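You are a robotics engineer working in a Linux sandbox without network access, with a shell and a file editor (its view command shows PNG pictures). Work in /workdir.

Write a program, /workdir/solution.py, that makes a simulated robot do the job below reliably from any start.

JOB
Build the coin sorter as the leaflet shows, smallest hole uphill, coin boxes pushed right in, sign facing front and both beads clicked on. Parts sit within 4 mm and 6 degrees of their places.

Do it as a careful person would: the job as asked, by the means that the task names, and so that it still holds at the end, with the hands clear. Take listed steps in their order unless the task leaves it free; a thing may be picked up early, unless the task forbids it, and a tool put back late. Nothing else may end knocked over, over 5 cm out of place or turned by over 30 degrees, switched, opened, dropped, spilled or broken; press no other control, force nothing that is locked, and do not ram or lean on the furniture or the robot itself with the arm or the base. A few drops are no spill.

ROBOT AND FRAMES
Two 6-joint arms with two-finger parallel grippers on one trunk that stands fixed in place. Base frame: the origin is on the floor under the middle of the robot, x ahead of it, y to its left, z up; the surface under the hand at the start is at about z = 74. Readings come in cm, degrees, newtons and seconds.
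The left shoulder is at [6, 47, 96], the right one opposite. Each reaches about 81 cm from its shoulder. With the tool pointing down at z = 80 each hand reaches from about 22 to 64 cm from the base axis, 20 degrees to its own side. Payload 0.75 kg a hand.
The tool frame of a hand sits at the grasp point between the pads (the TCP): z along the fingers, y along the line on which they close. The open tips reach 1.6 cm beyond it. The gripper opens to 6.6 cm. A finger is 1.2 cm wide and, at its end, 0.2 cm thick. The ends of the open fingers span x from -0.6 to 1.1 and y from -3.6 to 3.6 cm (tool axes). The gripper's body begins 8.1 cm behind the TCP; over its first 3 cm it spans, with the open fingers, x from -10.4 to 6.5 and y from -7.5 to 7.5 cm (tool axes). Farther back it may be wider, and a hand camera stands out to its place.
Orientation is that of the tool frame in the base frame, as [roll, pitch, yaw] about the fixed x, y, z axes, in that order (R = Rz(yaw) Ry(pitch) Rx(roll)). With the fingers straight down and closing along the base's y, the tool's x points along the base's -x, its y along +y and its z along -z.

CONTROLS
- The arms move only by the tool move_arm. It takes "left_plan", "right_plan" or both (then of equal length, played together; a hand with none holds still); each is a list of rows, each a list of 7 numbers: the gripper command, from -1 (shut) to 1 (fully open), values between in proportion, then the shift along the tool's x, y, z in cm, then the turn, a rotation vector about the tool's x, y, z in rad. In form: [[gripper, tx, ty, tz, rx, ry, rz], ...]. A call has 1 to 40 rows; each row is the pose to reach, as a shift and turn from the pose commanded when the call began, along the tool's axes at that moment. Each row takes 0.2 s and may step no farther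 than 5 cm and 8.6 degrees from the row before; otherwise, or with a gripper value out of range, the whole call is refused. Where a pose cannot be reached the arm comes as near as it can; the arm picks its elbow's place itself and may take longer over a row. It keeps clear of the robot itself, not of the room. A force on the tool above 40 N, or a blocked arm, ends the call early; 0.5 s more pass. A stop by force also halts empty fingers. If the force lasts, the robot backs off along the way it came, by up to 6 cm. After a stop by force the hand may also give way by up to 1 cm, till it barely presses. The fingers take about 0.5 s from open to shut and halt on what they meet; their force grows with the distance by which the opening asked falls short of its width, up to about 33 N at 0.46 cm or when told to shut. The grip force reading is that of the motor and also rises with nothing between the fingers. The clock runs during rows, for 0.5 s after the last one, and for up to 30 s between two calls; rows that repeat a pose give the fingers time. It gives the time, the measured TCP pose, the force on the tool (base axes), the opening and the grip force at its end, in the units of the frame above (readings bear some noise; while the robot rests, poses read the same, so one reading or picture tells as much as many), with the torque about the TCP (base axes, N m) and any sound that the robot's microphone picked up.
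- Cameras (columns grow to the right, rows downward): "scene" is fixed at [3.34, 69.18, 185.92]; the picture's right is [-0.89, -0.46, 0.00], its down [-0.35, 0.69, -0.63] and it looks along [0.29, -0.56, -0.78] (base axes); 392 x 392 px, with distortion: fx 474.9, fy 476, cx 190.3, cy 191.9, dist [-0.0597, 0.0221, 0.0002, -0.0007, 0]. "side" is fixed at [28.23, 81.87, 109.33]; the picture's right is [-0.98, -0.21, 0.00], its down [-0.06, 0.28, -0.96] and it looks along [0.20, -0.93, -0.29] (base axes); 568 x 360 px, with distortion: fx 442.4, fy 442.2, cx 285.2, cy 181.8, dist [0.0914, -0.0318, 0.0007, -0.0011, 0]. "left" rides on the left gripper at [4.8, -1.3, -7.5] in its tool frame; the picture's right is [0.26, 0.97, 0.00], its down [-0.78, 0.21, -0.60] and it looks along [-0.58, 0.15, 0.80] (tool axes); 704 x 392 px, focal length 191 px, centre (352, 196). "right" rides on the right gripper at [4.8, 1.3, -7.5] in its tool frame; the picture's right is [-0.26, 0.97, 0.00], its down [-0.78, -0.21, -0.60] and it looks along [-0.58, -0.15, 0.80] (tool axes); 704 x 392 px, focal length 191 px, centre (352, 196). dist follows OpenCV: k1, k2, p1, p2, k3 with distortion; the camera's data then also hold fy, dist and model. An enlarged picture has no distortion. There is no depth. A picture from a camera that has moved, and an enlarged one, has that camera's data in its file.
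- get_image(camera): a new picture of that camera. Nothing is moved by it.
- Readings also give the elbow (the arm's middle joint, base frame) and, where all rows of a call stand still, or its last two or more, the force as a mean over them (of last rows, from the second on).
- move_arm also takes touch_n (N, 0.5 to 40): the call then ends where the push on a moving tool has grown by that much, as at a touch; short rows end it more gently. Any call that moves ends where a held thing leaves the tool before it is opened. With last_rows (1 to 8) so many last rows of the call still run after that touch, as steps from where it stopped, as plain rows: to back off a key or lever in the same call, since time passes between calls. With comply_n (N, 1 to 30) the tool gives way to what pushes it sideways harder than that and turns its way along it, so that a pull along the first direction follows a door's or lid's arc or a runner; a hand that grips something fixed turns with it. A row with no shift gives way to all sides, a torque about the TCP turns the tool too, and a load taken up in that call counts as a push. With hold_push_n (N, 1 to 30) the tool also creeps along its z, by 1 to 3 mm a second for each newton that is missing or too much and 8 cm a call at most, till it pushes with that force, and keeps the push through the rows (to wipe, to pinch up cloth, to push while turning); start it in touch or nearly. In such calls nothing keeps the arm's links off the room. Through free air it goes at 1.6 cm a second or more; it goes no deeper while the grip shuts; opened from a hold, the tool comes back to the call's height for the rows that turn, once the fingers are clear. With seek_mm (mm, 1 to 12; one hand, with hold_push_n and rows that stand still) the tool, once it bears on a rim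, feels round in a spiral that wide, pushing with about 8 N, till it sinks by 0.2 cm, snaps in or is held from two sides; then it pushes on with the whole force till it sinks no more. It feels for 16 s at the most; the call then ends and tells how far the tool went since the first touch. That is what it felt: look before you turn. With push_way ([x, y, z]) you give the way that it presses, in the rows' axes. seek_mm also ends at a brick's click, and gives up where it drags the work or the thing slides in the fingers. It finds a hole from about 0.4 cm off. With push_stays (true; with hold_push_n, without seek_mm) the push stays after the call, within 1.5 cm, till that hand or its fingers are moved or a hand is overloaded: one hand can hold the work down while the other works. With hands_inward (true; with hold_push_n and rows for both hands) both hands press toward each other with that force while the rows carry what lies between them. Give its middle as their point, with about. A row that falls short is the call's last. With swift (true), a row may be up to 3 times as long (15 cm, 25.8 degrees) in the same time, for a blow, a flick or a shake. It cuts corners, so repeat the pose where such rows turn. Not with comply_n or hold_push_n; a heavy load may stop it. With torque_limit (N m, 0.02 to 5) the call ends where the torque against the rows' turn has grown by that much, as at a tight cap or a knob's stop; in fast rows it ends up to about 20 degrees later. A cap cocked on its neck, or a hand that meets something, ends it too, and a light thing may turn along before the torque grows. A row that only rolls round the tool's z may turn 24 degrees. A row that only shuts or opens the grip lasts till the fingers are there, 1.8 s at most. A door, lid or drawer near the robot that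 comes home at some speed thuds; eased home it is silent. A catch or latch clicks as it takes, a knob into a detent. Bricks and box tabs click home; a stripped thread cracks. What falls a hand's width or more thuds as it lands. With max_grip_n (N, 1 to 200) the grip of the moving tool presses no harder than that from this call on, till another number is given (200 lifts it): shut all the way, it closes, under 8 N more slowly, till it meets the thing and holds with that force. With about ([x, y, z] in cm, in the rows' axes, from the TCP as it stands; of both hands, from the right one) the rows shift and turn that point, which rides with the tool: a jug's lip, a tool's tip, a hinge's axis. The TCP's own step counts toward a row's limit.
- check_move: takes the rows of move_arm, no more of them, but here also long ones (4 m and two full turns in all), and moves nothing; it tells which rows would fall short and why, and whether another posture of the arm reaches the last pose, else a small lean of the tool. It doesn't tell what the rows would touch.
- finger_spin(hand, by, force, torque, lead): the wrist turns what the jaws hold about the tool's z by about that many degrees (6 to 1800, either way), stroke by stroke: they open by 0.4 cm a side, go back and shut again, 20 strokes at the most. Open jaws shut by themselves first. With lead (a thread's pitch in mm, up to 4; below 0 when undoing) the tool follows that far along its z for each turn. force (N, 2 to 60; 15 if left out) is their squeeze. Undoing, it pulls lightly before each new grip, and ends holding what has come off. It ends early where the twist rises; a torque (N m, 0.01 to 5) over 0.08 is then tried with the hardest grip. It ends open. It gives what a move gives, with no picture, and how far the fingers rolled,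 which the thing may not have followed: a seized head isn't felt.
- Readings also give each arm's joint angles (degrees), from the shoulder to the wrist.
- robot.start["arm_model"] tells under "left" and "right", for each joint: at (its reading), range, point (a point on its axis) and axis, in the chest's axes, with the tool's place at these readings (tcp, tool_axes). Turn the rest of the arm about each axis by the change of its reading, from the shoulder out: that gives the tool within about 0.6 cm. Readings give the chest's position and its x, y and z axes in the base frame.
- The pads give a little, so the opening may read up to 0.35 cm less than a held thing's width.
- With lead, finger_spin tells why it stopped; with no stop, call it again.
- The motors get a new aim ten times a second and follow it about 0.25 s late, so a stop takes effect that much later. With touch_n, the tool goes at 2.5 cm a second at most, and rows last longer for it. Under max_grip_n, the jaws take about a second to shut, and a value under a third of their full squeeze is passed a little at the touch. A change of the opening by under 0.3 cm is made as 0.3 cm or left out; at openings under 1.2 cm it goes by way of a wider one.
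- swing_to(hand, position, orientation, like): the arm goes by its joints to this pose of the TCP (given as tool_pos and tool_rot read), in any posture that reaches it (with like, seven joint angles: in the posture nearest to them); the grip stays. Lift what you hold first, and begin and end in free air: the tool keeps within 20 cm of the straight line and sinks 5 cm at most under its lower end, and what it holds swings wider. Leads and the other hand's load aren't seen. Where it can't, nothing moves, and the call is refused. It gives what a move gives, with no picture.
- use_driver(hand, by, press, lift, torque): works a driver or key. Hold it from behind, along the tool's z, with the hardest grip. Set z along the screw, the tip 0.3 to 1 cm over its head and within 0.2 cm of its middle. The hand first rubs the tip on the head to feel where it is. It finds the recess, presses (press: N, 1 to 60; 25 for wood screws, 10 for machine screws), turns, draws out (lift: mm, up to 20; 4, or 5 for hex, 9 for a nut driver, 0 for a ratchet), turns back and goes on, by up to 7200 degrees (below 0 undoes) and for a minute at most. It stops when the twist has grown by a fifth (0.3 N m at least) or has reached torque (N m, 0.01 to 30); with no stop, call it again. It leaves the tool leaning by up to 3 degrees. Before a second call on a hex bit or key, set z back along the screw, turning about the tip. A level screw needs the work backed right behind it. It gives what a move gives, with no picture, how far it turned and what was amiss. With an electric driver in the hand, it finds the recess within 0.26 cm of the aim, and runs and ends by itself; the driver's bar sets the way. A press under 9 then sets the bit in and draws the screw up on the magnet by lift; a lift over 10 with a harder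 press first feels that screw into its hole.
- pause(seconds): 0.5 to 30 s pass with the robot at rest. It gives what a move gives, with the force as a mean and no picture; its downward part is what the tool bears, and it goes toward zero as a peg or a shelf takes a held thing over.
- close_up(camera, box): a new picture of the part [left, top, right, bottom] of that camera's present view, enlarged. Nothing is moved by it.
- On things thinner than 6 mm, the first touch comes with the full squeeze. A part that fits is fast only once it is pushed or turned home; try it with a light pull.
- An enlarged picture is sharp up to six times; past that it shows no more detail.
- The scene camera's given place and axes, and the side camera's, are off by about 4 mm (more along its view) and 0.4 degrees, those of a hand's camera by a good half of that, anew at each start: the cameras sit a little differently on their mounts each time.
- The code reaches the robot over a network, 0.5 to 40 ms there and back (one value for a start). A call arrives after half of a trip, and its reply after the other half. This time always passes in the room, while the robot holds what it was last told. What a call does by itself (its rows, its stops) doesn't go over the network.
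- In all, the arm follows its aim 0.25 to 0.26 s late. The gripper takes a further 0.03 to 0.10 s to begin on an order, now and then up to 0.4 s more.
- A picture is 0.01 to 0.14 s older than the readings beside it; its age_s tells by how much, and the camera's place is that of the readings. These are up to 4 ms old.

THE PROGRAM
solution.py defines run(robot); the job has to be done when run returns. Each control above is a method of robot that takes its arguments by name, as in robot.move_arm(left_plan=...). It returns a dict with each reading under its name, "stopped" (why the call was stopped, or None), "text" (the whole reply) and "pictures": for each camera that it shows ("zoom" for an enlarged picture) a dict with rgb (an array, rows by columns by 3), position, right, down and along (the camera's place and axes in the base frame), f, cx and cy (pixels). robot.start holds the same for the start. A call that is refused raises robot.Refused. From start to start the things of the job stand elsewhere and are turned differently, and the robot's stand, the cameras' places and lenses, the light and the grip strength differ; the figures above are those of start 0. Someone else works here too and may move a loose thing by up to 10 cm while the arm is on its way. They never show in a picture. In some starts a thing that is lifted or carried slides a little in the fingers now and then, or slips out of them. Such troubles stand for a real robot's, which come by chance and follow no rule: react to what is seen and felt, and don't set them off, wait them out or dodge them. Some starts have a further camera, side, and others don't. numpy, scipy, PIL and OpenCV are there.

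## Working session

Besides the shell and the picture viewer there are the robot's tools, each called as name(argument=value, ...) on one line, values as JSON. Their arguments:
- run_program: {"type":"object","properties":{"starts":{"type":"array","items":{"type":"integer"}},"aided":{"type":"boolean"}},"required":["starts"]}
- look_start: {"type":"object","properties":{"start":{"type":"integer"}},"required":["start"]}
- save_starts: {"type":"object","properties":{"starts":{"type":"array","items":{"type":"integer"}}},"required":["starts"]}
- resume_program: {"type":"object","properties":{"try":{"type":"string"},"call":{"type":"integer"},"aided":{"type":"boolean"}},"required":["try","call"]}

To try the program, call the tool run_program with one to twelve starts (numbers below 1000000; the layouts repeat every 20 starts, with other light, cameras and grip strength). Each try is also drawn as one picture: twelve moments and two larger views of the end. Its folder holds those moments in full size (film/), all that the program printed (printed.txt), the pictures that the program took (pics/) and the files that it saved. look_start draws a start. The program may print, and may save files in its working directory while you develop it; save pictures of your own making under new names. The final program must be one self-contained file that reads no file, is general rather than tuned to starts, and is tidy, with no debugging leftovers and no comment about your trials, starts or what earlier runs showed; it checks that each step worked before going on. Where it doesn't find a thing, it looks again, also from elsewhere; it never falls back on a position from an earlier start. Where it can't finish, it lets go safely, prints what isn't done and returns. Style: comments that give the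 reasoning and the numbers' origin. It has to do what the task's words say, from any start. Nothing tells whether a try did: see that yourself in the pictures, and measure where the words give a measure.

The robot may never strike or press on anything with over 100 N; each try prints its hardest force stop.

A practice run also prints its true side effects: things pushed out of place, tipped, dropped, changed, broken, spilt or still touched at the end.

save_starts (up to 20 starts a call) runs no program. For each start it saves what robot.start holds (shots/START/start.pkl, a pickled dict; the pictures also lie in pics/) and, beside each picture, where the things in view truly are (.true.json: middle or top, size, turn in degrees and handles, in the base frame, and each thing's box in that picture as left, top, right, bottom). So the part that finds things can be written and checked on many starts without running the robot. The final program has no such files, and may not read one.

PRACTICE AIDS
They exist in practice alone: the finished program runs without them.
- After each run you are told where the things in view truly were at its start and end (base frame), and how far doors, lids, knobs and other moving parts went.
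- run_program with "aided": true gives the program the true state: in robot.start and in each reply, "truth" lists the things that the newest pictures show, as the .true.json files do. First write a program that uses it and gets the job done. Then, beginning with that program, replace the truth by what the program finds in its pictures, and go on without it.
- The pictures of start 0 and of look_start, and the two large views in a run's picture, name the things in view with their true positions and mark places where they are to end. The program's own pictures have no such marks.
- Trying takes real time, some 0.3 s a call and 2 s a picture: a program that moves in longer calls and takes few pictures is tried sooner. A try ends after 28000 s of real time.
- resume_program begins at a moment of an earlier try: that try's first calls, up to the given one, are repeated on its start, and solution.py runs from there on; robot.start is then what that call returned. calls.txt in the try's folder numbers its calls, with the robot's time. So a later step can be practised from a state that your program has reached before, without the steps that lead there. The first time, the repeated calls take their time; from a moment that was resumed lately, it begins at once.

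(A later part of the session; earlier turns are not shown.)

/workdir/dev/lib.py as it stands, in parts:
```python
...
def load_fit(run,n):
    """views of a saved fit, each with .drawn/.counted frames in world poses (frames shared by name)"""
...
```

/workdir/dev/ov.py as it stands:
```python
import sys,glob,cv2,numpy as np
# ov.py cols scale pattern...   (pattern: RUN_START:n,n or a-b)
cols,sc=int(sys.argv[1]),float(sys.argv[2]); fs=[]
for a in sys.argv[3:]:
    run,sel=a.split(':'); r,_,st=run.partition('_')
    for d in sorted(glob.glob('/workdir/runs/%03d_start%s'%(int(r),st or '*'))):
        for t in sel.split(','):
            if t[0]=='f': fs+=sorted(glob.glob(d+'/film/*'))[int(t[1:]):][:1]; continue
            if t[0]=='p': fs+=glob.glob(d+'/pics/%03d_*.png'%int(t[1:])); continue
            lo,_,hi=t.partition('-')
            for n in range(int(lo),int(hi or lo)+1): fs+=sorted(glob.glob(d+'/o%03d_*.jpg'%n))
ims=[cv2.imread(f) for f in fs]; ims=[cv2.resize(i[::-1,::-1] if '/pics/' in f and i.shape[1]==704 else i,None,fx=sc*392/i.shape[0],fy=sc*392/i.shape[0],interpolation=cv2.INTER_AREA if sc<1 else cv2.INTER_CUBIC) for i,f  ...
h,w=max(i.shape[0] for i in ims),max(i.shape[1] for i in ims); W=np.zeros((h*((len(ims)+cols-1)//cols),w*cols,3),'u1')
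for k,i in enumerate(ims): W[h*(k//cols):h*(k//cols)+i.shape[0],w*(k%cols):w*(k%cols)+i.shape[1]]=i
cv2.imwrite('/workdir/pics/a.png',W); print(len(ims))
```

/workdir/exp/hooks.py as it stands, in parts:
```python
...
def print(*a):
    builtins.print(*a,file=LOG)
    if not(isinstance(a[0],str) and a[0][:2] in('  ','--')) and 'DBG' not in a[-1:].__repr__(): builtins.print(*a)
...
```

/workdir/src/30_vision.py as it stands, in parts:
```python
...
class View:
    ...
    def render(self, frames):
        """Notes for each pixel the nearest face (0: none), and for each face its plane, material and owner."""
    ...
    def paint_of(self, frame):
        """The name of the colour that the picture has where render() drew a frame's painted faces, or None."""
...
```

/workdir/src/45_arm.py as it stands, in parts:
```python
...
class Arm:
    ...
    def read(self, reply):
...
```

```bash
cd /workdir && cat dev/lib.py exp/hooks.py exp/e5.py dev/b.sh dev/build.py dev/p.sh dev/s.py; grep -n "blue" runs/030_start8/log.txt | head -40
```

```text
import json,glob,sys,time,pickle
for _f in sorted(glob.glob('/workdir/src/[1-8]*.py')): exec(compile(open(_f).read(),_f,'exec'))
np.set_printoptions(precision=3,suppress=True,linewidth=170)
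def load(f):
    d=json.load(open(f[:-4]+'.json')); rgb=cv2.imread(f)[...,::-1].copy()
    R=np.array([d['right'],d['down'],d['along']]).T; u,_,v=np.linalg.svd(R)
    V=View(rgb,d['f'],d['cx'],d['cy'],Frame('cam',None,pose(d['position'],u@v))); V.name=f.split('/')[-1]; V.T0=V.camera.local.copy(); return V
def V_(run,n): return load(sorted(glob.glob('/workdir/runs/%03d*/pics/%03d_*.png'%(run,n)))[0])
def show(ims,out='pics/a.png',cols=2):
    h=max(i.shape[0] for i in ims); w=max(i.shape[1] for i in ims)
    W=np.zeros((h*((len(ims)+cols-1)//cols),w*cols,3),np.uint8)
    for k,i in enumerate(ims): W[h*(k//cols):h*(k//cols)+i.shape[0],w*(k%cols):w*(k%cols)+i.shape[1]]=i
    cv2.imwrite('/workdir/'+out,W[...,::-1])
def overlay(view,drawn,counted=None,s=1.5,rot=True,text=''):
    view.render(drawn); im=cv2.resize(view.rgb,None,fx=s,fy=s,interpolation=cv2.INTER_CUBIC)
    for fr in (drawn if counted is None else counted):
        e=view.edge_points(fr)
        if not len(e.points): continue
        px=view.pixel_of(apply(fr.world(),e.points)); pl,q=view.edge_candidates(e,3)
        hit=np.max(q*np.exp(-.5*((pl-np.sum(px*e.normal,1)[:,None])/1.2)**2),1)
        for p,h in zip(px,hit):
            cv2.circle(im,tuple(np.rint(((p+.5)*s-.5)*16).astype(int)),16,(0,255,0) if h>.3 else (255,0,255),-1,cv2.LINE_AA,4)
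    if rot and view.width==704: im=im[::-1,::-1].copy()
    cv2.putText(im,getattr(view,'name','')+' '+text,(4,14),0,.5,(255,255,0))
    return im
def rectify(view,T,ur,vr,s=50,grid=1):
    U,V=np.meshgrid(np.arange(ur[0],ur[1],1/s),np.arange(vr[1],vr[0],-1/s))
    q=view.pixel_of(apply(T,np.stack([U,V,0*U],-1))).astype('f4')
    im=cv2.remap(view.rgb,q[...,0],q[...,1],cv2.INTER_CUBIC); ov=im.copy()
    for u in range(int(np.ceil(ur[0])),int(ur[1])+1,grid):
        x=int(round((u-ur[0])*s)); cv2.line(ov,(x,0),(x,9999),(0,255,255),1); cv2.putText(im,str(u),(x+2,12),0,.4,(255,255,255))
    for v in range(int(np.ceil(vr[0])),int(vr[1])+1,grid):
        y=int(round((vr[1]-v)*s)); cv2.line(ov,(0,y),(9999,y),(0,255,255),1); cv2.putText(im,str(v),(2,y-2),0,.4,(255,255,255))
    return cv2.addWeighted(im,.75,ov,.25,0)
def pnp(view,pts,px,rot=True):
    """seed the camera from clicked pixels (in the rotated picture)"""
    from scipy.optimize import least_squares
    px=np.array(px,float); px=[703,391]-px if rot else px; T0=view.camera.local.copy()
    def r(x):
        view.camera.local=T0@from_twist(x); return np.r_[(view.pixel_of(pts)-px).ravel(),x/slack(2,5)]
    r(least_squares(r,np.zeros(6)).x)
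def bundle(views,build,P,free,rounds=((8,4),(5,2.5),(4,1.5),(3,1),(3,.8)),cam=slack(2,5),verbose=True):
    """build(P)->list of frames (world poses); fits cameras and the parameters in free {name:sigma}"""
    P0=dict(P); names=list(free); Tp=[v.camera.local.copy() for v in views]
    for reach,width in rounds:
        frames=build(P); groups=[]
        for iv,v in enumerate(views):
            v.render(frames+getattr(v,'extra',[]))
            for k,fr in enumerate(frames):
                e=v.edge_points(fr,3.0)
                if len(e.points): groups.append((iv,k,e,*v.edge_candidates(e,reach)))
        for it in range(3):
            def pts(frs,k,e):
                sh=frs[k].shape; en=sh.points[sh.edge_ends[e.index]]
                return apply(frs[k].world(),en[:,0]+e.along[:,None]*(en[:,1]-en[:,0]))
            frs=build(P); alt=[build({**P,n:P[n]+1e-3}) for n in names]
            N=6*len(views)+len(names); st=np.r_[np.tile(1/cam**2,len(views)),[1/free[n]**2 for n in names]]
            dep=np.r_[np.concatenate([to_twist(inv(T)@v.camera.local) for T,v in zip(Tp,views)]),[P[n]-P0[n] for n in names]]
            H=np.diag(st); g=-st*dep
            for iv,k,e,pl,q in groups:
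                v=views[iv]; w=pts(frs,k,e); a=np.sum(v.pixel_of(w)*e.normal,1); J=np.zeros((len(a),N))
                for j in range(6):
                    d=np.zeros(6); d[j]=1e-4
                    J[:,6*iv+j]=(np.sum(v.project(apply(inv(v.camera.world()@from_twist(d)),w))*e.normal,1)-a)/1e-4
                for j in range(len(names)): J[:,6*len(views)+j]=(np.sum(v.pixel_of(pts(alt[j],k,e))*e.normal,1)-a)/1e-3
                gaps=pl-a[:,None]; b=q*np.exp(-.5*(gaps/width)**2); sh=b/(b.sum(1,keepdims=True)+.15); wt=e.weight/(4*width**2)
                H+=J.T@(J*(wt*sh.sum(1))[:,None]); g+=J.T@(wt*np.sum(sh*gaps,1))
            C=inv(H); x=C@g
            for iv,v in enumerate(views): v.camera.local=v.camera.local@from_twist(x[6*iv:6*iv+6])
            for j,n in enumerate(names): P[n]+=x[6*len(views)+j]
    if verbose: print(' '.join('%s=%.3f(%.3f)'%(n,P[n],np.sqrt(C[6*len(views)+j,6*len(views)+j])) for j,n in enumerate(names)))
    return build(P)
def dbg(*a): print(*a)
def tw(t): return np.array2string(np.array(t)*[1,1,1,1/DEG,1/DEG,1/DEG],precision=2,suppress_small=True,max_line_width=200).replace('  ',' ')
_KEYS={}
def pic_by_key(d,key):
    if d not in _KEYS:
        kf=d+'/keys.json'
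        try: _KEYS[d]=json.load(open(kf))
        except Exception:
            _KEYS[d]={str(int(cv2.imread(f)[::7,::7].astype(int).sum())):f for f in glob.glob(d+'/pics/*.png')}; json.dump(_KEYS[d],open(kf,'w'))
    return _KEYS[d][str(key)]
def load_fit(run,n):
    """views of a saved fit, each with .drawn/.counted frames in world poses (frames shared by name)"""
    d=sorted(glob.glob('/workdir/runs/%s*'%run))[0]; rec=pickle.load(open(d+'/fit%03d.pkl'%n,'rb'))
    L,R,B=Frame('left tray',shape=left_tray_shape()),Frame('right tray',shape=right_tray_shape()),Frame('board',shape=board_shape())
    shapes={f.name:f.shape for f in [L,R,B]+kit(L,R,B)}; shapes.update({'left hand':hand_shape(-1.3),'right hand':hand_shape(1.3),'link':plain_block((-3.5,3.5),(-3.5,3.5),(-3,33))})
    fs=[finger_shape(-1),finger_shape(1)]; F={}; views=[]
    for key,cam,drawn,counted in rec['views']:
        v=load(pic_by_key(d,key)); v.read=v.camera.local.copy(); v.camera.local=cam; v.drawn=[]; k=0
        for name,T in drawn:
            if name=='finger': v.drawn.append(Frame(name,None,T,fs[k%2])); k+=1
            elif name=='link': v.drawn.append(Frame(name,None,T,shapes[name]))
            else: v.drawn.append(F.setdefault(name,Frame(name,None,T,shapes[name])))
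        v.counted=[F[c] for c in counted if c in F]; views.append(v)
    return rec['what'],views,F
import pickle,time,os
np.set_printoptions(precision=2,suppress=True,linewidth=200)
import builtins
LOG=open('log.txt','w',buffering=1)
def print(*a):
    builtins.print(*a,file=LOG)
    if not(isinstance(a[0],str) and a[0][:2] in('  ','--')) and 'DBG' not in a[-1:].__repr__(): builtins.print(*a)
def overlay(view,drawn,counted,text=''):
    view.render(drawn); im=view.rgb.copy()
    for fr in counted:
        e=view.edge_points(fr,6)
        if not len(e.points): continue
        px=view.pixel_of(apply(fr.world(),e.points)); pl,q=view.edge_candidates(e,3)
        hit=np.max(q*np.exp(-.5*((pl-np.sum(px*e.normal,1)[:,None])/1.2)**2),1)
        for p,h in zip(px,hit): cv2.circle(im,tuple(np.rint(p*16).astype(int)),14,(0,255,0) if h>.3 else (255,0,255),-1,cv2.LINE_AA,4)
    im=im[::-1,::-1].copy(); cv2.putText(im,text,(4,16),0,.55,(0,0,0),3); cv2.putText(im,text,(4,16),0,.55,(255,255,0)); return im
COUNT=[0]; PICKEY={}
def tw(t): return np.array2string(np.array(t)*[1,1,1,1/DEG,1/DEG,1/DEG],precision=2,suppress_small=True,max_line_width=200).replace('  ',' ')
def _report(self,what,fit):
    d=fit.departure().reshape(-1,6)
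    print('  #%d %s %.2f/%d'%(COUNT[0],what,*fit.agreement()),*['%s%s'%(f.name[:7],tw(t)) for f,t in zip(fit.free,d) if not(what.startswith(('work','check','inspect')) and isinstance(f,Part) and f.name not in what or f.name=='stand-in')],*['%s %.2f/%d'%(f.name,*fit.agreement([f])) for f in dict.fromkeys(k[1] for k in fit.support) if isinstance(f,Part) and (f in fit.free and not (what.startswith(('work','check')) and f.name not in what) or f.parent in fit.free and f.parent.name=='pads')])
    for k,s in enumerate(fit.sights): cv2.imwrite('o%03d_%d.jpg'%(COUNT[0],k),overlay(*s,'#%d %s %.2f'%(COUNT[0],what,fit.agreement()[0]))[...,::-1],[1,85])
    if not what.startswith('bearing'): pickle.dump(dict(what=what,views=[(PICKEY.get(id(v.rgb)),v.camera.world(),[(f.name,f.world()) for f in d],[f.name for f in c]) for v,d,c in fit.sights]),open('fit%03d.pkl'%COUNT[0],'wb'))
    COUNT[0]+=1
Scene.report=_report
def dbg(*a): builtins.print(*a,file=LOG)
class Counting:
    def __init__(s,robot,n=0): s.__dict__.update(r=robot,n=n,start=robot.start,Refused=robot.Refused,last=None)
    def __getattr__(s,name):
        f=getattr(s.r,name)
        def call(**k):
            s.__dict__['n']+=1; rep=f(**k); s.__dict__['last']=rep if 'clock' in rep else s.last
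            for pic in rep.get('pictures',{}).values(): PICKEY[id(pic['rgb'])]=int(pic['rgb'][::7,::7].astype(int).sum())
            if 'heard' in rep['text'] or 'sound' in rep['text'] or 'click' in rep['text'] or rep.get('stopped'): print('   TEXT',s.n,[l for l in rep['text'].split('\n') if not l.startswith(('left','right','chest','clock','stops'))])
            return rep
        return call
def state_of(S):
    fr=S.things()+[f for a in S.arms for f in (a.hand,a.pads,a.camera)]
    return dict(frames=[(fr.index(f.parent) if f.parent else None,f.local.tolist()) for f in fr],
      arms=[dict(sightings=[[x.tolist() for x in s] for s in a.sightings],weights=a.weights.tolist(),aim=a.aim.tolist(),aim_q=a.aim_q.tolist(),trail=a.trail.tolist(),heading=a.heading.tolist(),grip=a.grip,held=S.parts.index(a.held) if a.held else None) for a in S.arms],n=S.left.robot.n,count=COUNT[0],spots=[(fr.index(p.spot.support),p.spot.local.tolist(),p.spot.engage,p.spot.way,p.spot.aside) for p in S.parts],)
def checkpoint(S):
    import json; n=S.left.robot.n; json.dump(state_of(S),open('state%04d.json'%n,'w')); print('-- checkpoint',n,'clock %.0f cpu %.0f'%(S.left.robot.last['clock'],time.process_time()))
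def restore(cls,robot):
    st=STATE; R=Counting(robot,st['n']); now=robot.start
    first=dict(START0); first['pictures']={k:dict(v,rgb=np.zeros((392,704,3),'u1')) for k,v in first['pictures'].items()}; R.__dict__['start']=first
    S=cls(R); fr=S.things()+[f for a in S.arms for f in (a.hand,a.pads,a.camera)]
    for f,(p,l) in zip(fr,st['frames']): f.parent=None if p is None else fr[p]; f.local=np.array(l)
    for a,d in zip(S.arms,st['arms']):
        a.sightings=[tuple(np.array(x) for x in s) for s in d['sightings']]; a.grip=d['grip']; a.held=None if d['held'] is None else S.parts[d['held']]
        for k in ('weights','aim','aim_q','trail','heading'): setattr(a,k,np.array(d[k]))
        a.read(now)
    for p,(i,l,e,w,*a) in zip(S.parts,st['spots']): p.spot=Spot(fr[i],np.array(l),e,w,*a); p.done=same_place(p.spot,p.home)
    COUNT[0]=st['count']; R.__dict__['last']=now; return S
def begin(cls,robot):
    if 'STATE' in globals(): return restore(cls,robot),True
    import json
    keep={k:v for k,v in robot.start.items() if k not in('pictures','text','truth')}
    keep['pictures']={k:{a:b for a,b in v.items() if a!='rgb'} for k,v in robot.start['pictures'].items() if k in('left','right')}
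    json.dump(keep,open('start.json','w'),default=lambda x:np.asarray(x).tolist())
    return cls(Counting(robot)),False
def run(robot):
    S,resumed=begin(Worker,robot)
    try:
        try:
            if not resumed:
                S.survey(); checkpoint(S); S.lay_board(); checkpoint(S)
            S.assemble()
        except Trouble as e: print('TROUBLE',e)
        S.finish()
    except Exception:
        import traceback; t=traceback.format_exc(); dbg(t); print('TROUBLE crash',t.strip().split('\n')[-1])
#!/bin/bash
# b.sh EXP UPTO [RUNDIR CALL]
cd /workdir; echo "UPTO=$2" > exp/_st.py
if [ -n "$3" ]; then d=$(ls -d runs/$3*); python3 - $d $4 >> exp/_st.py <<'PY'
import sys,json,glob
d,n=sys.argv[1],int(sys.argv[2]); st=d.split('_')[1]
print('STATE=',repr(json.load(open(d+'/state%04d.json'%n)))); print('START0=',repr(json.load(open(sorted(glob.glob('runs/*_%s/start.json'%st))[-1]))))
PY
fi
python3 dev/build.py exp/hooks.py,exp/_st.py,exp/$1.py 85
import sys,glob
# build.py [exp file] [last prefix]: concatenates the sources (and an experiment's run) into solution.py
fs=sorted(glob.glob('/workdir/src/[0-9]*.py'))
if len(sys.argv)>2: fs=[f for f in fs if f.split('/')[-1][:2]<=sys.argv[2]]
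parts=[open(f).read().strip('\n') for f in fs]
if len(sys.argv)>1: parts+=[open(f).read() for f in sys.argv[1].split(',')]
open('/workdir/solution.py','w').write('\n\n\n'.join(parts).rstrip('\n')+'\n')
compile(open('/workdir/solution.py').read(),'solution.py','exec')
#!/bin/bash
grep -v -e '#.* bearing' -e '#.* locate' -e lifted -e '#.* work' -e "#.* search" -e "#.* check" -e '^opening' -e '^pushed' /workdir/runs/$1*/log.txt | cut -c1-${2:-170}
import sys,glob,re,numpy as np
# s.py RUN...: one line per try: legs with number of attempts, big in-hand moves, doubtful bearings, sounds, troubles
for pat in sys.argv[1:]:
  for d in sorted(glob.glob('/workdir/runs/%s*'%pat)):
    try: L=open(d+'/log.txt').read().split('\n')
    except Exception: continue
    out=[]; cur=None; last=''
    for l in L:
        if l.startswith('=='):
            w=l.split(); k=w.index('lean') if 'lean' in w else 3; cur=[''.join(x[:3] for x in w[1:k-1])+w[k-1][0].upper(),0,[]]; out.append(cur)
        elif cur is None: cur=['start',0,[]]; out.append(cur)
        if l.startswith('settled'): cur[1]+=1
        m=re.search(r'#(\d+) search.*pads\[([^\]]*)\]',l)
        if m:
            v=np.array(m.group(2).split(),float)
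            if np.hypot(v[0],v[2])>.5 or abs(v[4])>3: cur[2].append('slide#%s(%.1f,%.1f,%.0f)'%(m.group(1),v[0],v[2],v[4]))
        if 'doubtful' in l: cur[2].append('dbt'+l.split()[0])
        if 'TEXT' in l and 'snap' not in l: cur[2].append(l.strip()[5:90])
        if l.startswith(('TROUBLE','Mishap')): cur[2].append('!!'+l[8:100])
        if l.startswith(('The coin','Not done')): cur[2].append(l[:40])
        if l.startswith('-- check'): last=l[14:]
    print(d.split('/')[-1],'['+last+']',' '.join(c[0]+('x%d'%c[1] if c[1]>1 else '')+(str(c[2]).replace("'",'').replace('"','') if c[2] else '') for c in out if c[1]>1 or c[2] or c is out[-1]))
427:== blue box left lean 40 [-5.5  0.   1.7] to [0.25 7.8  0.  ]
429:  #254 locate blue box 0.76/652 left ha[ 0.01 -0.  -0.  -0.02 -0.03 -0.01] blue bo[-0.02 0.  -0.  -0.14 0.09 0.13] blue box 0.84/169
431:  #256 locate blue box 0.72/470 left ha[ 0.01 0.02 -0.  0.13 -0.1  0.04] blue bo[-0.03 0.  0.02 0.07 -0.15 -0.11] blue box 0.85/174
436:  #258 search blue box 0.88/539 left ha[ 0.1  0.04 -0.27 0.32 -0.1 -0.23] pads[-0.14 -0.  0.1  0.1 -0.4  0.44] blue box 0.88/361
437:  #259 work blue box 0.87/1474 left ha[ 0.02 0.01 -0.02 0.17 -0.  0.04] pads[-0.01 -0.  0.02 0.01 -0.06 0.39] blue box 0.88/363
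439:  #261 work blue box 0.86/1518 left ha[-0.06 -0.07 -0.03 -0.38 0.17 -0.25] pads[ 0.02 -0.  -0.04 0.14 0.11 0.4 ] blue box 0.86/392
443:  #263 work blue box 0.89/1553 left ha[-0.01 -0.03 0.03 -0.07 -0.06 -0.06] pads[ 0.01 -0.  -0.01 0.26 0.02 0.37] blue box 0.89/394
447:  #265 work blue box 0.86/1603 left ha[-0.03 0.02 -0.01 -0.35 0.25 0.04] pads[ 0.02 -0.  -0.04 0.27 0.14 0.18] blue box 0.84/335
451:  #267 work blue box 0.86/1575 left ha[ 0.04 -0.01 0.04 -0.12 -0.18 0.06] pads[ 0.02 -0.  -0.02 0.2  0.09 0.02] blue box 0.81/272
455:  #269 work blue box 0.85/1553 left ha[ 0.04 0.04 0.05 0.27 -0.27 0.08] pads[-0.  -0.  -0.02 -0.04 0.02 -0.05] blue box 0.74/223
458:  #271 search blue box 0.76/517 left ha[ 0.02 -0.06 -0.  -0.44 0.21 -0.2 ] pads[-0.  -0.01 0.  -0.39 -0.25 0.17] blue box 0.68/175
459:  #272 work blue box 0.84/1519 left ha[ 0.  0.04 0.01 0.29 -0.08 0.13] pads[-0.  -0.01 0.01 -0.33 -0.02 0.28] blue box 0.70/173
463:  #275 check blue box 0.82/2060 left ha[ 0.06 0.  0.02 -0.03 -0.45 0.05] blue bo[ 0.05 0.  0.03 0.03 -0.34 -0.03] blue box 0.75/320
466:== blue box right lean 40 [-5.5  0.   1.7] to [ 0.25 -7.8   0.  ]
468:  #277 locate blue box 0.84/867 right h[ 0.  0.01 0.  0.03 -0.03 0.02] blue bo[ 0.01 -0.03 0.01 -0.31 -0.13 -0.48] blue box 0.81/169
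469:Mishap: the blue box is not where it was.
471:  #279 again blue box 0.86/94 blue bo[ 0.04 0.07 -0.02 1.43 -0.26 0.12] blue box 0.86/94
472:== blue box right lean 40 [-5.5  0.   1.7] to [ 0.25 -7.8   0.  ]
474:  #281 locate blue box 0.83/917 right h[-0.01 0.  -0.01 0.02 0.09 0.03] blue bo[ 0.02 -0.06 0.04 -1.25 -0.07 -0.34] blue box 0.80/176
475:Mishap: the blue box is not where it was.
477:  #283 again blue box 0.84/94 blue bo[ 0.04 0.06 -0.03 1.18 -0.15 0.02] blue box 0.84/94
478:== blue box right lean 40 [-5.5  0.   1.7] to [ 0.25 -7.8   0.  ]
480:  #285 locate blue box 0.83/888 right h[-0.01 -0.  -0.01 0.02 0.03 0.02] blue bo[ 0.02 -0.08 0.05 -0.86 -0.06 -0.46] blue box 0.81/172
481:Mishap: the blue box is not where it was.
483:  #287 again blue box 0.86/94 blue bo[ 0.03 0.09 -0.01 1.51 -0.22 0.16] blue box 0.86/94
484:== blue box right lean 40 [-5.5  0.   1.7] to [ 0.25 -7.8   0.  ]
486:  #289 locate blue box 0.82/865 right h[-0.  0.  -0.  0.04 -0.01 0.03] blue bo[ 0.02 -0.1  0.03 -1.32 0.08 -0.56] blue box 0.81/182
487:Mishap: the blue box is not where it was.
489:  #291 again blue box 0.86/93 blue bo[ 0.04 0.08 -0.01 1.44 -0.2  0.15] blue box 0.86/93
490:== blue box right lean 40 [-5.5  0.   1.7] to [ 0.25 -7.8   0.  ]
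492:  #293 locate blue box 0.81/936 right h[ 0.  0.  -0.  0.03 -0.05 0.02] blue bo[ 0.01 -0.08 0.03 -1.24 -0.09 -0.41] blue box 0.77/192
493:Mishap: the blue box is not where it was.
495:  #295 again blue box 0.85/96 blue bo[ 0.01 0.05 -0.01 1.32 -0.25 0.07] blue box 0.85/96
496:== blue box right lean 40 [-5.5  0.   1.7] to [ 0.25 -7.8   0.  ]
498:  #297 locate blue box 0.83/910 right h[-0.  0.01 -0.  0.05 0.01 0.04] blue bo[ 0.04 -0.05 0.04 -1.16 0.01 -0.47] blue box 0.78/184
499:Mishap: the blue box is not where it was.
500:TROUBLE the blue box could not be brought to its place
501:Not done: blue box, yellow box, red box, left post, right post, sign, right bead, left bead.
```

```bash
cd /workdir && cat src/10_geom.py src/20_shapes.py src/40_chain.py
```

```text
import colorsys
import itertools
from contextlib import suppress
from dataclasses import dataclass, replace

import cv2
import numpy as np
from scipy.spatial import ConvexHull
from scipy.spatial.transform import Rotation

# --------------------------------------------------------------------------------------
# Poses. All lengths are cm; a pose is a 4 x 4 matrix; a twist is (shift, rotation vector).
# --------------------------------------------------------------------------------------

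DEG = np.pi / 180
inv = np.linalg.inv
norm = np.linalg.norm


def pose(p=(0, 0, 0), R=None):
    T = np.eye(4)
    T[:3, 3] = p
    if R is not None:
        T[:3, :3] = R
    return T


def shift(x=0.0, y=0.0, z=0.0):
    return pose((x, y, z))


def turn(axis, degrees):
    return from_twist(np.r_[0, 0, 0, np.eye(3)["xyz".index(axis)] * degrees * DEG])


def from_twist(t):
    return pose(t[:3], cv2.Rodrigues(np.array(t[3:], float))[0])


def to_twist(T):
    return np.r_[T[:3, 3], Rotation.from_matrix(T[:3, :3]).as_rotvec()]


def apply(T, points):
    return np.asarray(points, float) @ T[:3, :3].T + T[:3, 3]


def difference(A, B):
    """The shift and turn, both along the outer axes, that take pose B to pose A."""
    return np.r_[A[:3, 3] - B[:3, 3], Rotation.from_matrix(A[:3, :3] @ B[:3, :3].T).as_rotvec()]


def nudged(T, t):
    """Pose T shifted and turned about its own origin, along the outer axes."""
    return pose(T[:3, 3] + t[:3], from_twist(t)[:3, :3] @ T[:3, :3])


def yaw_of(T):
    return np.arctan2(T[1, 0], T[0, 0]) / DEG


# --------------------------------------------------------------------------------------
# Shapes: flat-faced solids whose edges are looked for in the pictures.
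# --------------------------------------------------------------------------------------


class Shape:
    """A solid made of prisms and turned bodies. Each face has a material; each edge knows its two faces."""

    def __init__(self):
        self.points, self.faces, self.edge_list, self.bounds = [], [], [], []

    def _add_points(self, points):
        first = len(self.points)
        self.points.extend(points)
        return list(range(first, len(self.points)))

    def _add_bounds(self, index):
        points = np.array(self.points)[index]
        self.bounds.append((points.min(0), points.max(0)))

    def _add_face(self, loops, material):
        self.faces.append((loops, material))
        return len(self.faces) - 1

    def prism(self, outline, axis, low, high, cap, side, holes=(), inner="dark", seen=True):
        """An outline pulled along an axis; its coordinates are (y, z), (z, x) or (x, y) for axis x, y or z."""
        k = "xyz".index(axis)
        rings = []
        for n, loop in enumerate([outline, *holes]):
            loop = np.array(loop, float)
            area = np.sum(loop[:, 0] * np.roll(loop[:, 1], -1) - loop[:, 1] * np.roll(loop[:, 0], -1))
            if (area > 0) != (n == 0):
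                loop = loop[::-1]
            ends = [self._add_points(np.roll(np.c_[np.full(len(loop), w), loop], k, axis=1)) for w in (low, high)]
            rings.append((loop, *ends))
        return self._join(rings, cap, side, inner, seen)

    def loft(self, lower, upper, material):
        """The solid between two level outlines of (x, y, z) points, anticlockwise. Only its outline is looked for."""
        rings = [(np.array(lower)[:, :2], self._add_points(lower), self._add_points(upper))]
        self._join(rings, material, material, None, True)
        self.edge_list = [(*edge[:4], False) for edge in self.edge_list]
        return self

    def _join(self, rings, cap, side, inner, seen):
        self._add_bounds(rings[0][1] + rings[0][2])
        bottom = self._add_face([ring[1][::-1] for ring in rings], cap)
        top = self._add_face([ring[2] for ring in rings], cap)
        for n, (loop, lo, hi) in enumerate(rings):
            m = len(loop)
            walls = [self._add_face([[lo[i], lo[(i + 1) % m], hi[(i + 1) % m], hi[i]]], inner if n else side)
                     for i in range(m)]
            if not seen:
                continue
            for i in range(m):
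                j = (i + 1) % m
                self.edge_list.append((hi[i], hi[j], top, walls[i], True))
                self.edge_list.append((lo[j], lo[i], bottom, walls[i], True))
                a, b = loop[i] - loop[i - 1], loop[j] - loop[i]
                if n == 0:
                    self.edge_list.append((lo[i], hi[i], walls[i - 1], walls[i], a @ b < 0.7 * norm(a) * norm(b)))
        return self

    def block(self, x, y, z, cap, side=None, **more):
        return self.prism(rectangle(x, y), "z", z[0], z[1], cap, side or cap, **more)

    def turned(self, profile, material, sides=20):
        """A body of revolution about z from (radius, height) pairs, bottom first. Only its outline is looked for."""
        rings = [self._add_points(np.c_[circle(0, 0, r, sides), np.full(sides, z)]) for r, z in profile]
        bands = [[self._add_face([rings[0][::-1]], material)] * sides]
        for lo, hi in zip(rings, rings[1:]):
            self._add_bounds(lo + hi)
            bands.append([self._add_face([[lo[i], lo[(i + 1) % sides], hi[(i + 1) % sides], hi[i]]], material)
                          for i in range(sides)])
        bands.append([self._add_face([rings[-1]], material)] * sides)
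        for n, ring in enumerate(rings):
            for i in range(sides):
                self.edge_list.append((ring[(i + 1) % sides], ring[i], bands[n][i], bands[n + 1][i], False))
                if n + 1 < len(rings):
                    self.edge_list.append((ring[i], rings[n + 1][i], bands[n + 1][i - 1], bands[n + 1][i], False))
        return self

    def hull(self, points, material):
        """The convex hull of points. It hides what lies behind it; its edges are not looked for."""
        index, hull = self._add_points(points), ConvexHull(points)
        self._add_bounds(index)
        for corners, plane in zip(hull.simplices, hull.equations):
            a, b, c = hull.points[corners]
            outward = np.cross(b - a, c - a) @ plane[:3] > 0
            self._add_face([[index[i] for i in (corners if outward else corners[::-1])]], material)
        return self

    def done(self):
        self.points = np.array(self.points)
        edges = np.array(self.edge_list, int).reshape(-1, 5)
        self.edge_ends, self.edge_faces, self.edge_sharp = edges[:, :2], edges[:, 2:4], edges[:, 4] > 0
        normals = []
        for loops, _ in self.faces:
            p = self.points[loops[0]]
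            n = np.cross(p, np.roll(p, -1, axis=0)).sum(0)
            normals.append(n / max(norm(n), 1e-9))
        self.normals = np.array(normals)
        self.anchors = np.array([self.points[loops[0][0]] for loops, _ in self.faces])
        self.bounds = np.array(self.bounds)
        self.middle = (self.points.min(0) + self.points.max(0)) / 2
        # The skin stands for the solid when it is moved among others: points along its edges, about 0.8 cm apart.
        skin = np.concatenate([np.linspace(a, b, int(norm(a - b) / 0.8) + 2) for loops, _ in self.faces
                               for a, b in zip(self.points[loops[0]], np.roll(self.points[loops[0]], 1, 0))])
        self.skin = skin[np.unique(np.rint(skin / 0.5), axis=0, return_index=True)[1]]
        return self


def rectangle(u, v):
    return [(u[0], v[0]), (u[1], v[0]), (u[1], v[1]), (u[0], v[1])]


def circle(u, v, radius, sides=20):
    a = np.arange(sides) * 2 * np.pi / sides
    return np.c_[u + radius * np.cos(a), v + radius * np.sin(a)]


def around(middle, size):
    return middle - size / 2, middle + size / 2
# --------------------------------------------------------------------------------------
# The kit, as the leaflet names it. Its sizes are measured from enlarged pictures of the parts.
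# On the board, x points to the back, y to the left (uphill), and z starts at its top face.
# --------------------------------------------------------------------------------------

TABLE = 74.0                  # height of the table, from the robot's description
CARD = 0.6                    # wall, ribs and rails are cut from card this thick
SLOT = 0.68                   # width of the slots and notches that take it
TAB = 1.27                    # length of the tabs
PITCH = 5.2                   # from rib to rib
TILT = 10.0                   # slope of the ramp in degrees
SLOPE = np.tan(TILT * DEG)
NOTCH = 1.8                   # depth of the notches in ribs and rails
BOARD = 1.65                  # height of the board's top face; the board is 1.4 thick
WALL_X, RAIL_X, POST_X, POST_Y = 5.05, 2.9, 6.9, 7.5
SEAT_Y, SEAT_Z = 10.6, 5.82   # the block's seat on a rail, from the top of the rail's middle notch
COLLAR, POST_LENGTH, SIGN_HEIGHT, BEAD_HEIGHT = 13.78, 19.5, 4.4, 1.8
FLOOR = 0.4                   # of the trays


def rib_y(k):
    return (2 - k) * PITCH


def rib_top(k):
    return 9.72 + SLOPE * rib_y(k)


def mirrored(half):
    return half + [(-u, v) for u, v in half[::-1]]


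def tab_outline(middle, length):
    a, b = around(middle, length)
    return [(a, 0), (a, 0.5 - TAB), (a + 0.3, -TAB), (b - 0.3, -TAB), (b, 0.5 - TAB), (b, 0)]


def board_shape():
    slots = [rectangle(around(0, 5.1), around(rib_y(k), SLOT)) for k in range(5)]
    slots += [rectangle(around(WALL_X, SLOT), around(y, 3.1)) for y in (-5, 5)]
    shape = Shape().block((-6, 8.2), (-12.5, 12.5), (-1.4, 0), "wood", holes=slots)
    for y in (-POST_Y, POST_Y):
        shape.block(around(POST_X, 2.2), around(y, 2.2), (0, 3.4), "wood", holes=[circle(POST_X, y, 0.43, 12)])
    return shape.done()


def wall_shape():
    outline = tab_outline(-5, 3) + tab_outline(5, 3) + [(10.7, 0), (10.7, 5.03), (-10.7, 5.03), (-10.7, 0)]
    return Shape().prism(outline, "x", *around(0, CARD), "card", "flute").done()


def rib_shape(k):
    """Rib k from the left. Four have a bed for the ramp between two lugs; the last has a raised stop instead."""
    top, (inner, outer) = rib_top(k), around(RAIL_X, SLOT)
    half = [(4.6, 0), (4.6, top), (outer + 0.2, top), (outer, top - 0.3), (outer, top - NOTCH), (inner, top - NOTCH),
            (inner, top - 0.3), (inner - 0.2, top)]
    half += [(2.1, top), (1.96, top - 0.3), (1.96, top - 1)] if k < 4 else [(2.0, top), (1.6, top + 0.82)]
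    outline = tab_outline(0, 5) + mirrored(half)
    return Shape().prism([(z, x) for x, z in outline], "y", *around(0, CARD), "card", "flute").done()


def ramp_shape():
    holes = [circle(0, 6.25 - 5.27 * k, 0.79 + 0.22 * k) for k in range(4)]
    return Shape().block((-1.9, 1.9), (-11.8, 11.8), (0, 0.9), "white", "flute", holes=holes).done()


def rail_shape():
    """The origin is at the top of the middle notch."""
    def lower(y, lift=0.0):
        return y, SLOPE * y - NOTCH + lift

    outline = [lower(-11.8, 6.02), lower(6.2, 6.02), (7.4, 6.52), (8.23, 6.52), (8.33, SEAT_Z), (12.86, SEAT_Z),
               (12.97, 6.52), (13.5, 6.52), lower(13.5)]
    for y in map(rib_y, range(5)):
        outline += [lower(y + 0.66), lower(y + 0.36, 0.47), (y + 0.36, SLOPE * y), (y - 0.36, SLOPE * y),
                    lower(y - 0.36, 0.47), lower(y - 0.66)]
    return Shape().prism(outline + [lower(-11.8)], "x", *around(0, CARD), "teal", "flute").done()


def block_shape():
    slot = rectangle((-1.58, 1.58), (-0.18, 0.18))
    shape = Shape().block((-3.2, 3.2), (-2.2, 2.2), (0.6, 2.4), "orange", "flute", holes=[slot])
    return shape.block((-2.5, 2.5), (-2.2, 2.2), (0, 0.6), "flute").done()


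def box_shape():
    hollow = rectangle((-4.0, 4.2), (-1.85, 1.85))
    shape = Shape().block((-4.3, 4.5), (-2.15, 2.15), (0.15, 3.4), "paint", holes=[hollow], inner="paint")
    shape.block((-4.3, 4.5), (-2.15, 2.15), (0, 0.15), "paint")
    return shape.block((-6.3, -4.3), (-0.89, 0.89), (0.85, 2.6), "wood").done()


def post_shape():
    profile = [(0.26, 0), (0.4, 0.3), (0.4, COLLAR - 1), (0.8, COLLAR - 1), (0.8, COLLAR), (0.4, COLLAR),
               (0.4, 18.3), (0.3, 18.31), (0.3, 19), (0.1, POST_LENGTH)]
    return Shape().turned(profile, "wood", 16).done()


def sign_shape():
    holes = [circle(0, y, 0.49, 12) for y in (-POST_Y, POST_Y)]
    return Shape().block((-0.8, 0.8), (-9.5, 9.5), (0, SIGN_HEIGHT), "wood", holes=holes).done()


def bead_shape():
    return Shape().turned([(0.9, 0), (0.9, 1.5), (0.8, 1.71), (0.6, BEAD_HEIGHT)], "paint").done()


def tray_shape(x, holders):
    inside = (x[0] + 0.4, x[1] - 0.4), (-13.6, 13.6)
    shape = Shape().block(x, (-14, 14), (0, 0.7), "tray", holes=[rectangle(*inside)], inner="tray")
    shape.bounds.clear()   # the rim's box would fill the tray, and the rim is too low to be in the way
    shape.block(*inside, (0, FLOOR), "tray", seen=False)
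    for x, y, top in holders:
        shape.block(x, y, (FLOOR, top), "tray")
    return shape.done()


def left_tray_shape():
    return tray_shape((-16.35, 16.35), [(around(11, 7), around(0, 24), 0.6 + TAB)])


def right_tray_shape():
    return tray_shape((-9, 23.5), [(around(0, 2), around(0, 16), 0.6 + TAB),
                                   (around(13, 9), around(-11.25, CARD), 4.6), (around(13, 9), around(9.55, CARD), 7.7),
                                   (around(20.5, 2.2), around(-5, 2.2), 3.8), (around(20.5, 2.2), around(5, 2.2), 3.8)])


def finger_shape(side):
    """In tool axes, from the finger's inner face. The tapered end is exact; the rest is a little too large."""
    def own(points):
        return (np.array(points) * [1, side, 1])[::side]

    shape = Shape().loft(own([(-2.03, 0.5, -3.6), (1.87, 0.46, -3.6), (1.87, 2.56, -3.6), (-2.03, 2.36, -3.6)]),
                         own([(-0.12, -0.045, 1.6), (0.88, -0.045, 1.6), (0.88, 0.1, 1.6), (-0.12, 0.1, 1.6)]), "finger")
    for outline in ([(1.9, -3.3), (2.6, -4.0), (2.85, -4.9), (2.6, -5.7), (2.1, -6.1)],
                    [(-2.1, -3.4), (1.9, -3.4), (-3, -6), (2.1, -6), (-3, -9), (2.1, -9)]):
        shape.hull(own([(x, y, z) for x, z in outline for y in (0.4, 2.7)]), "finger")
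    return shape.done()


def hand_shape(camera_y):
    """The gripper's body in tool axes: the bar that the fingers run on, the wrist, the camera and the far bracket."""
    shape = Shape().block((-4, 3.5), (-7.5, 7.5), (-11, -8.1), "arm", seen=False)
    shape.block((-3.2, 3.2), (-4, 4), (-23, -11), "arm", seen=False)
    shape.block((3.9, 6.5), around(camera_y, 2.6), (-10.3, -7), "arm", seen=False)
    bracket = [(-10.9, -10.7), (-12, -13.2), (-7.5, -15.2), (-3, -14.5), (-3, -12.6)]
    return shape.hull(np.array([(x, y, z) for x, z in bracket for y in (-2.3, 2.3)]), "arm").done()


def plain_block(x, y, z):
    return Shape().block(x, y, z, "arm", seen=False).done()
# --------------------------------------------------------------------------------------
# The arms.
# --------------------------------------------------------------------------------------


class Chain:
    """The geometry of one arm, from robot.start["arm_model"]. Joint angles are in rad."""

    def __init__(self, model, chest):
        self.live = np.flatnonzero(norm(model["axis"], axis=1) > 0.5)
        axes = np.array(model["axis"])[self.live] @ chest[:3, :3].T
        self.axes = axes / norm(axes, axis=1, keepdims=True)
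        self.points = apply(chest, np.array(model["point"])[self.live])
        self.at = np.array(model["at"])[self.live] * DEG
        self.range = np.array(model["range"])[self.live] * DEG
        self.tool = chest @ pose(model["tcp"], Rotation.from_matrix(np.array(model["tool_axes"]).T).as_matrix())
        self.shoulder, elbow, wrist = self.points[[1, 2, 4]]
        self.length = norm(elbow - self.shoulder) + norm(wrist - elbow)
        self.hand_length = norm(self.tool[:3, 3] - wrist)

    def forward(self, q):
        """The tool's pose, its twist (base axes, about the TCP) for a turn of each joint, and the joints' places."""
        R, p, axes, points = np.eye(3), np.zeros(3), np.empty((6, 3)), np.empty((6, 3))
        for k in range(6):
            axes[k], points[k] = R @ self.axes[k], R @ self.points[k] + p
            R = R @ cv2.Rodrigues(self.axes[k] * (q[k] - self.at[k]))[0]
            p = points[k] - R @ self.points[k]
        T = pose(p, R) @ self.tool
        return T, np.r_[np.cross(axes, T[:3, 3] - points).T, axes.T], points

    def solve(self, T, q):
        """The joint angles near q that give the tool pose T, or None."""
        scale = np.array([1, 1, 1, 20, 20, 20])
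        for _ in range(25):
            here, J, _ = self.forward(q)
            gap, J = difference(T, here) * scale, J * scale[:, None]
            if norm(gap) < 2e-3:
                return q
            step = np.linalg.solve(J.T @ J + 0.01 * np.eye(6), J.T @ gap)
            q = q + step * min(1, 0.4 / norm(step))
        return None

    def posture(self, T):
        """The joint angles for T with the elbow up and the wrist bent downward, as at the start, or None."""
        q = np.array([40, 20, 90, 0, 60, 40]) * DEG
        begin = self.forward(q)[0]
        for share in (0.35, 0.7, 1):
            q = self.solve(nudged(begin, share * difference(T, begin)), q)
            if q is None:
                return None
        if q[4] < 0:
            q = q * [1, 1, 1, 1, -1, 1] + [0, 0, 0, np.pi, 0, np.pi]
        return (q + np.pi) % (2 * np.pi) - np.pi

    def easy(self, q):
        """Whether q is well within the ranges and away from a straight wrist, where the arm would thrash."""
        return (q is not None and np.all(q > self.range[:, 0] + 5 * DEG) and np.all(q < self.range[:, 1] - 5 * DEG)
                and q[4] > 15 * DEG)

    def stretch(self, T):
        """How far the wrist is from the shoulder at tool pose T."""
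        return norm(T[:3, 3] - self.hand_length * T[:3, 2] - self.shoulder)
```

```bash
cd /workdir && cat > dev/t11.py <<'E'
exec(open('/workdir/dev/lib.py').read())
for run,n in (('030_start8',277),('030_start8',254),('030_start15',277)):
    try: what,views,F=load_fit(run,n)
    except Exception as e: print(run,n,e); continue
    v=views[-1]; v.render(v.drawn)
    for name in F:
        if 'box' in name or 'bead' in name:
            painted=np.array([o is F[name] for o in v.face_owner])&(v.face_material=='paint'); px=v.rgb[painted[v.face_at]]
            if len(px): print(run,what,name,len(px),np.median(px,0),np.array(colorsys.rgb_to_hsv(*np.median(px,0)))*[360,1,1],v.paint_of(F[name]))
E
python3 dev/t11.py; python3 dev/ov.py 2 1 30_8:277,254 30_14:0-3
```

```text
030_start8 locate blue box green box 5482 [57. 85. 25.] [88.     0.706 85.   ] green
030_start8 locate blue box blue box 12076 [50. 63. 83.] [216.364   0.398  83.   ] None
030_start8 locate blue box red box 2496 [105.  32.  23.] [  6.585   0.781 105.   ] red
030_start8 locate blue box blue box 8868 [44. 64. 98.] [217.778   0.551  98.   ] blue
030_start8 locate blue box yellow box 5581 [153. 114.  28.] [ 41.28    0.817 153.   ] yellow
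030_start8 locate blue box red box 8744 [124.  34.  25.] [  5.455   0.798 124.   ] red
030_start8 locate blue box left bead 70 [67.  42.5 32. ] [18.     0.522 67.   ] red
030_start15 work blue box green box 5793 [ 80. 123.  43.] [ 92.25   0.65 123.  ] green
030_start15 work blue box blue box 5115 [24. 24. 33.] [240.      0.273  33.   ] None
030_start15 work blue box red box 4078 [121.  37.  29.] [  5.217   0.76  121.   ] red
6
```

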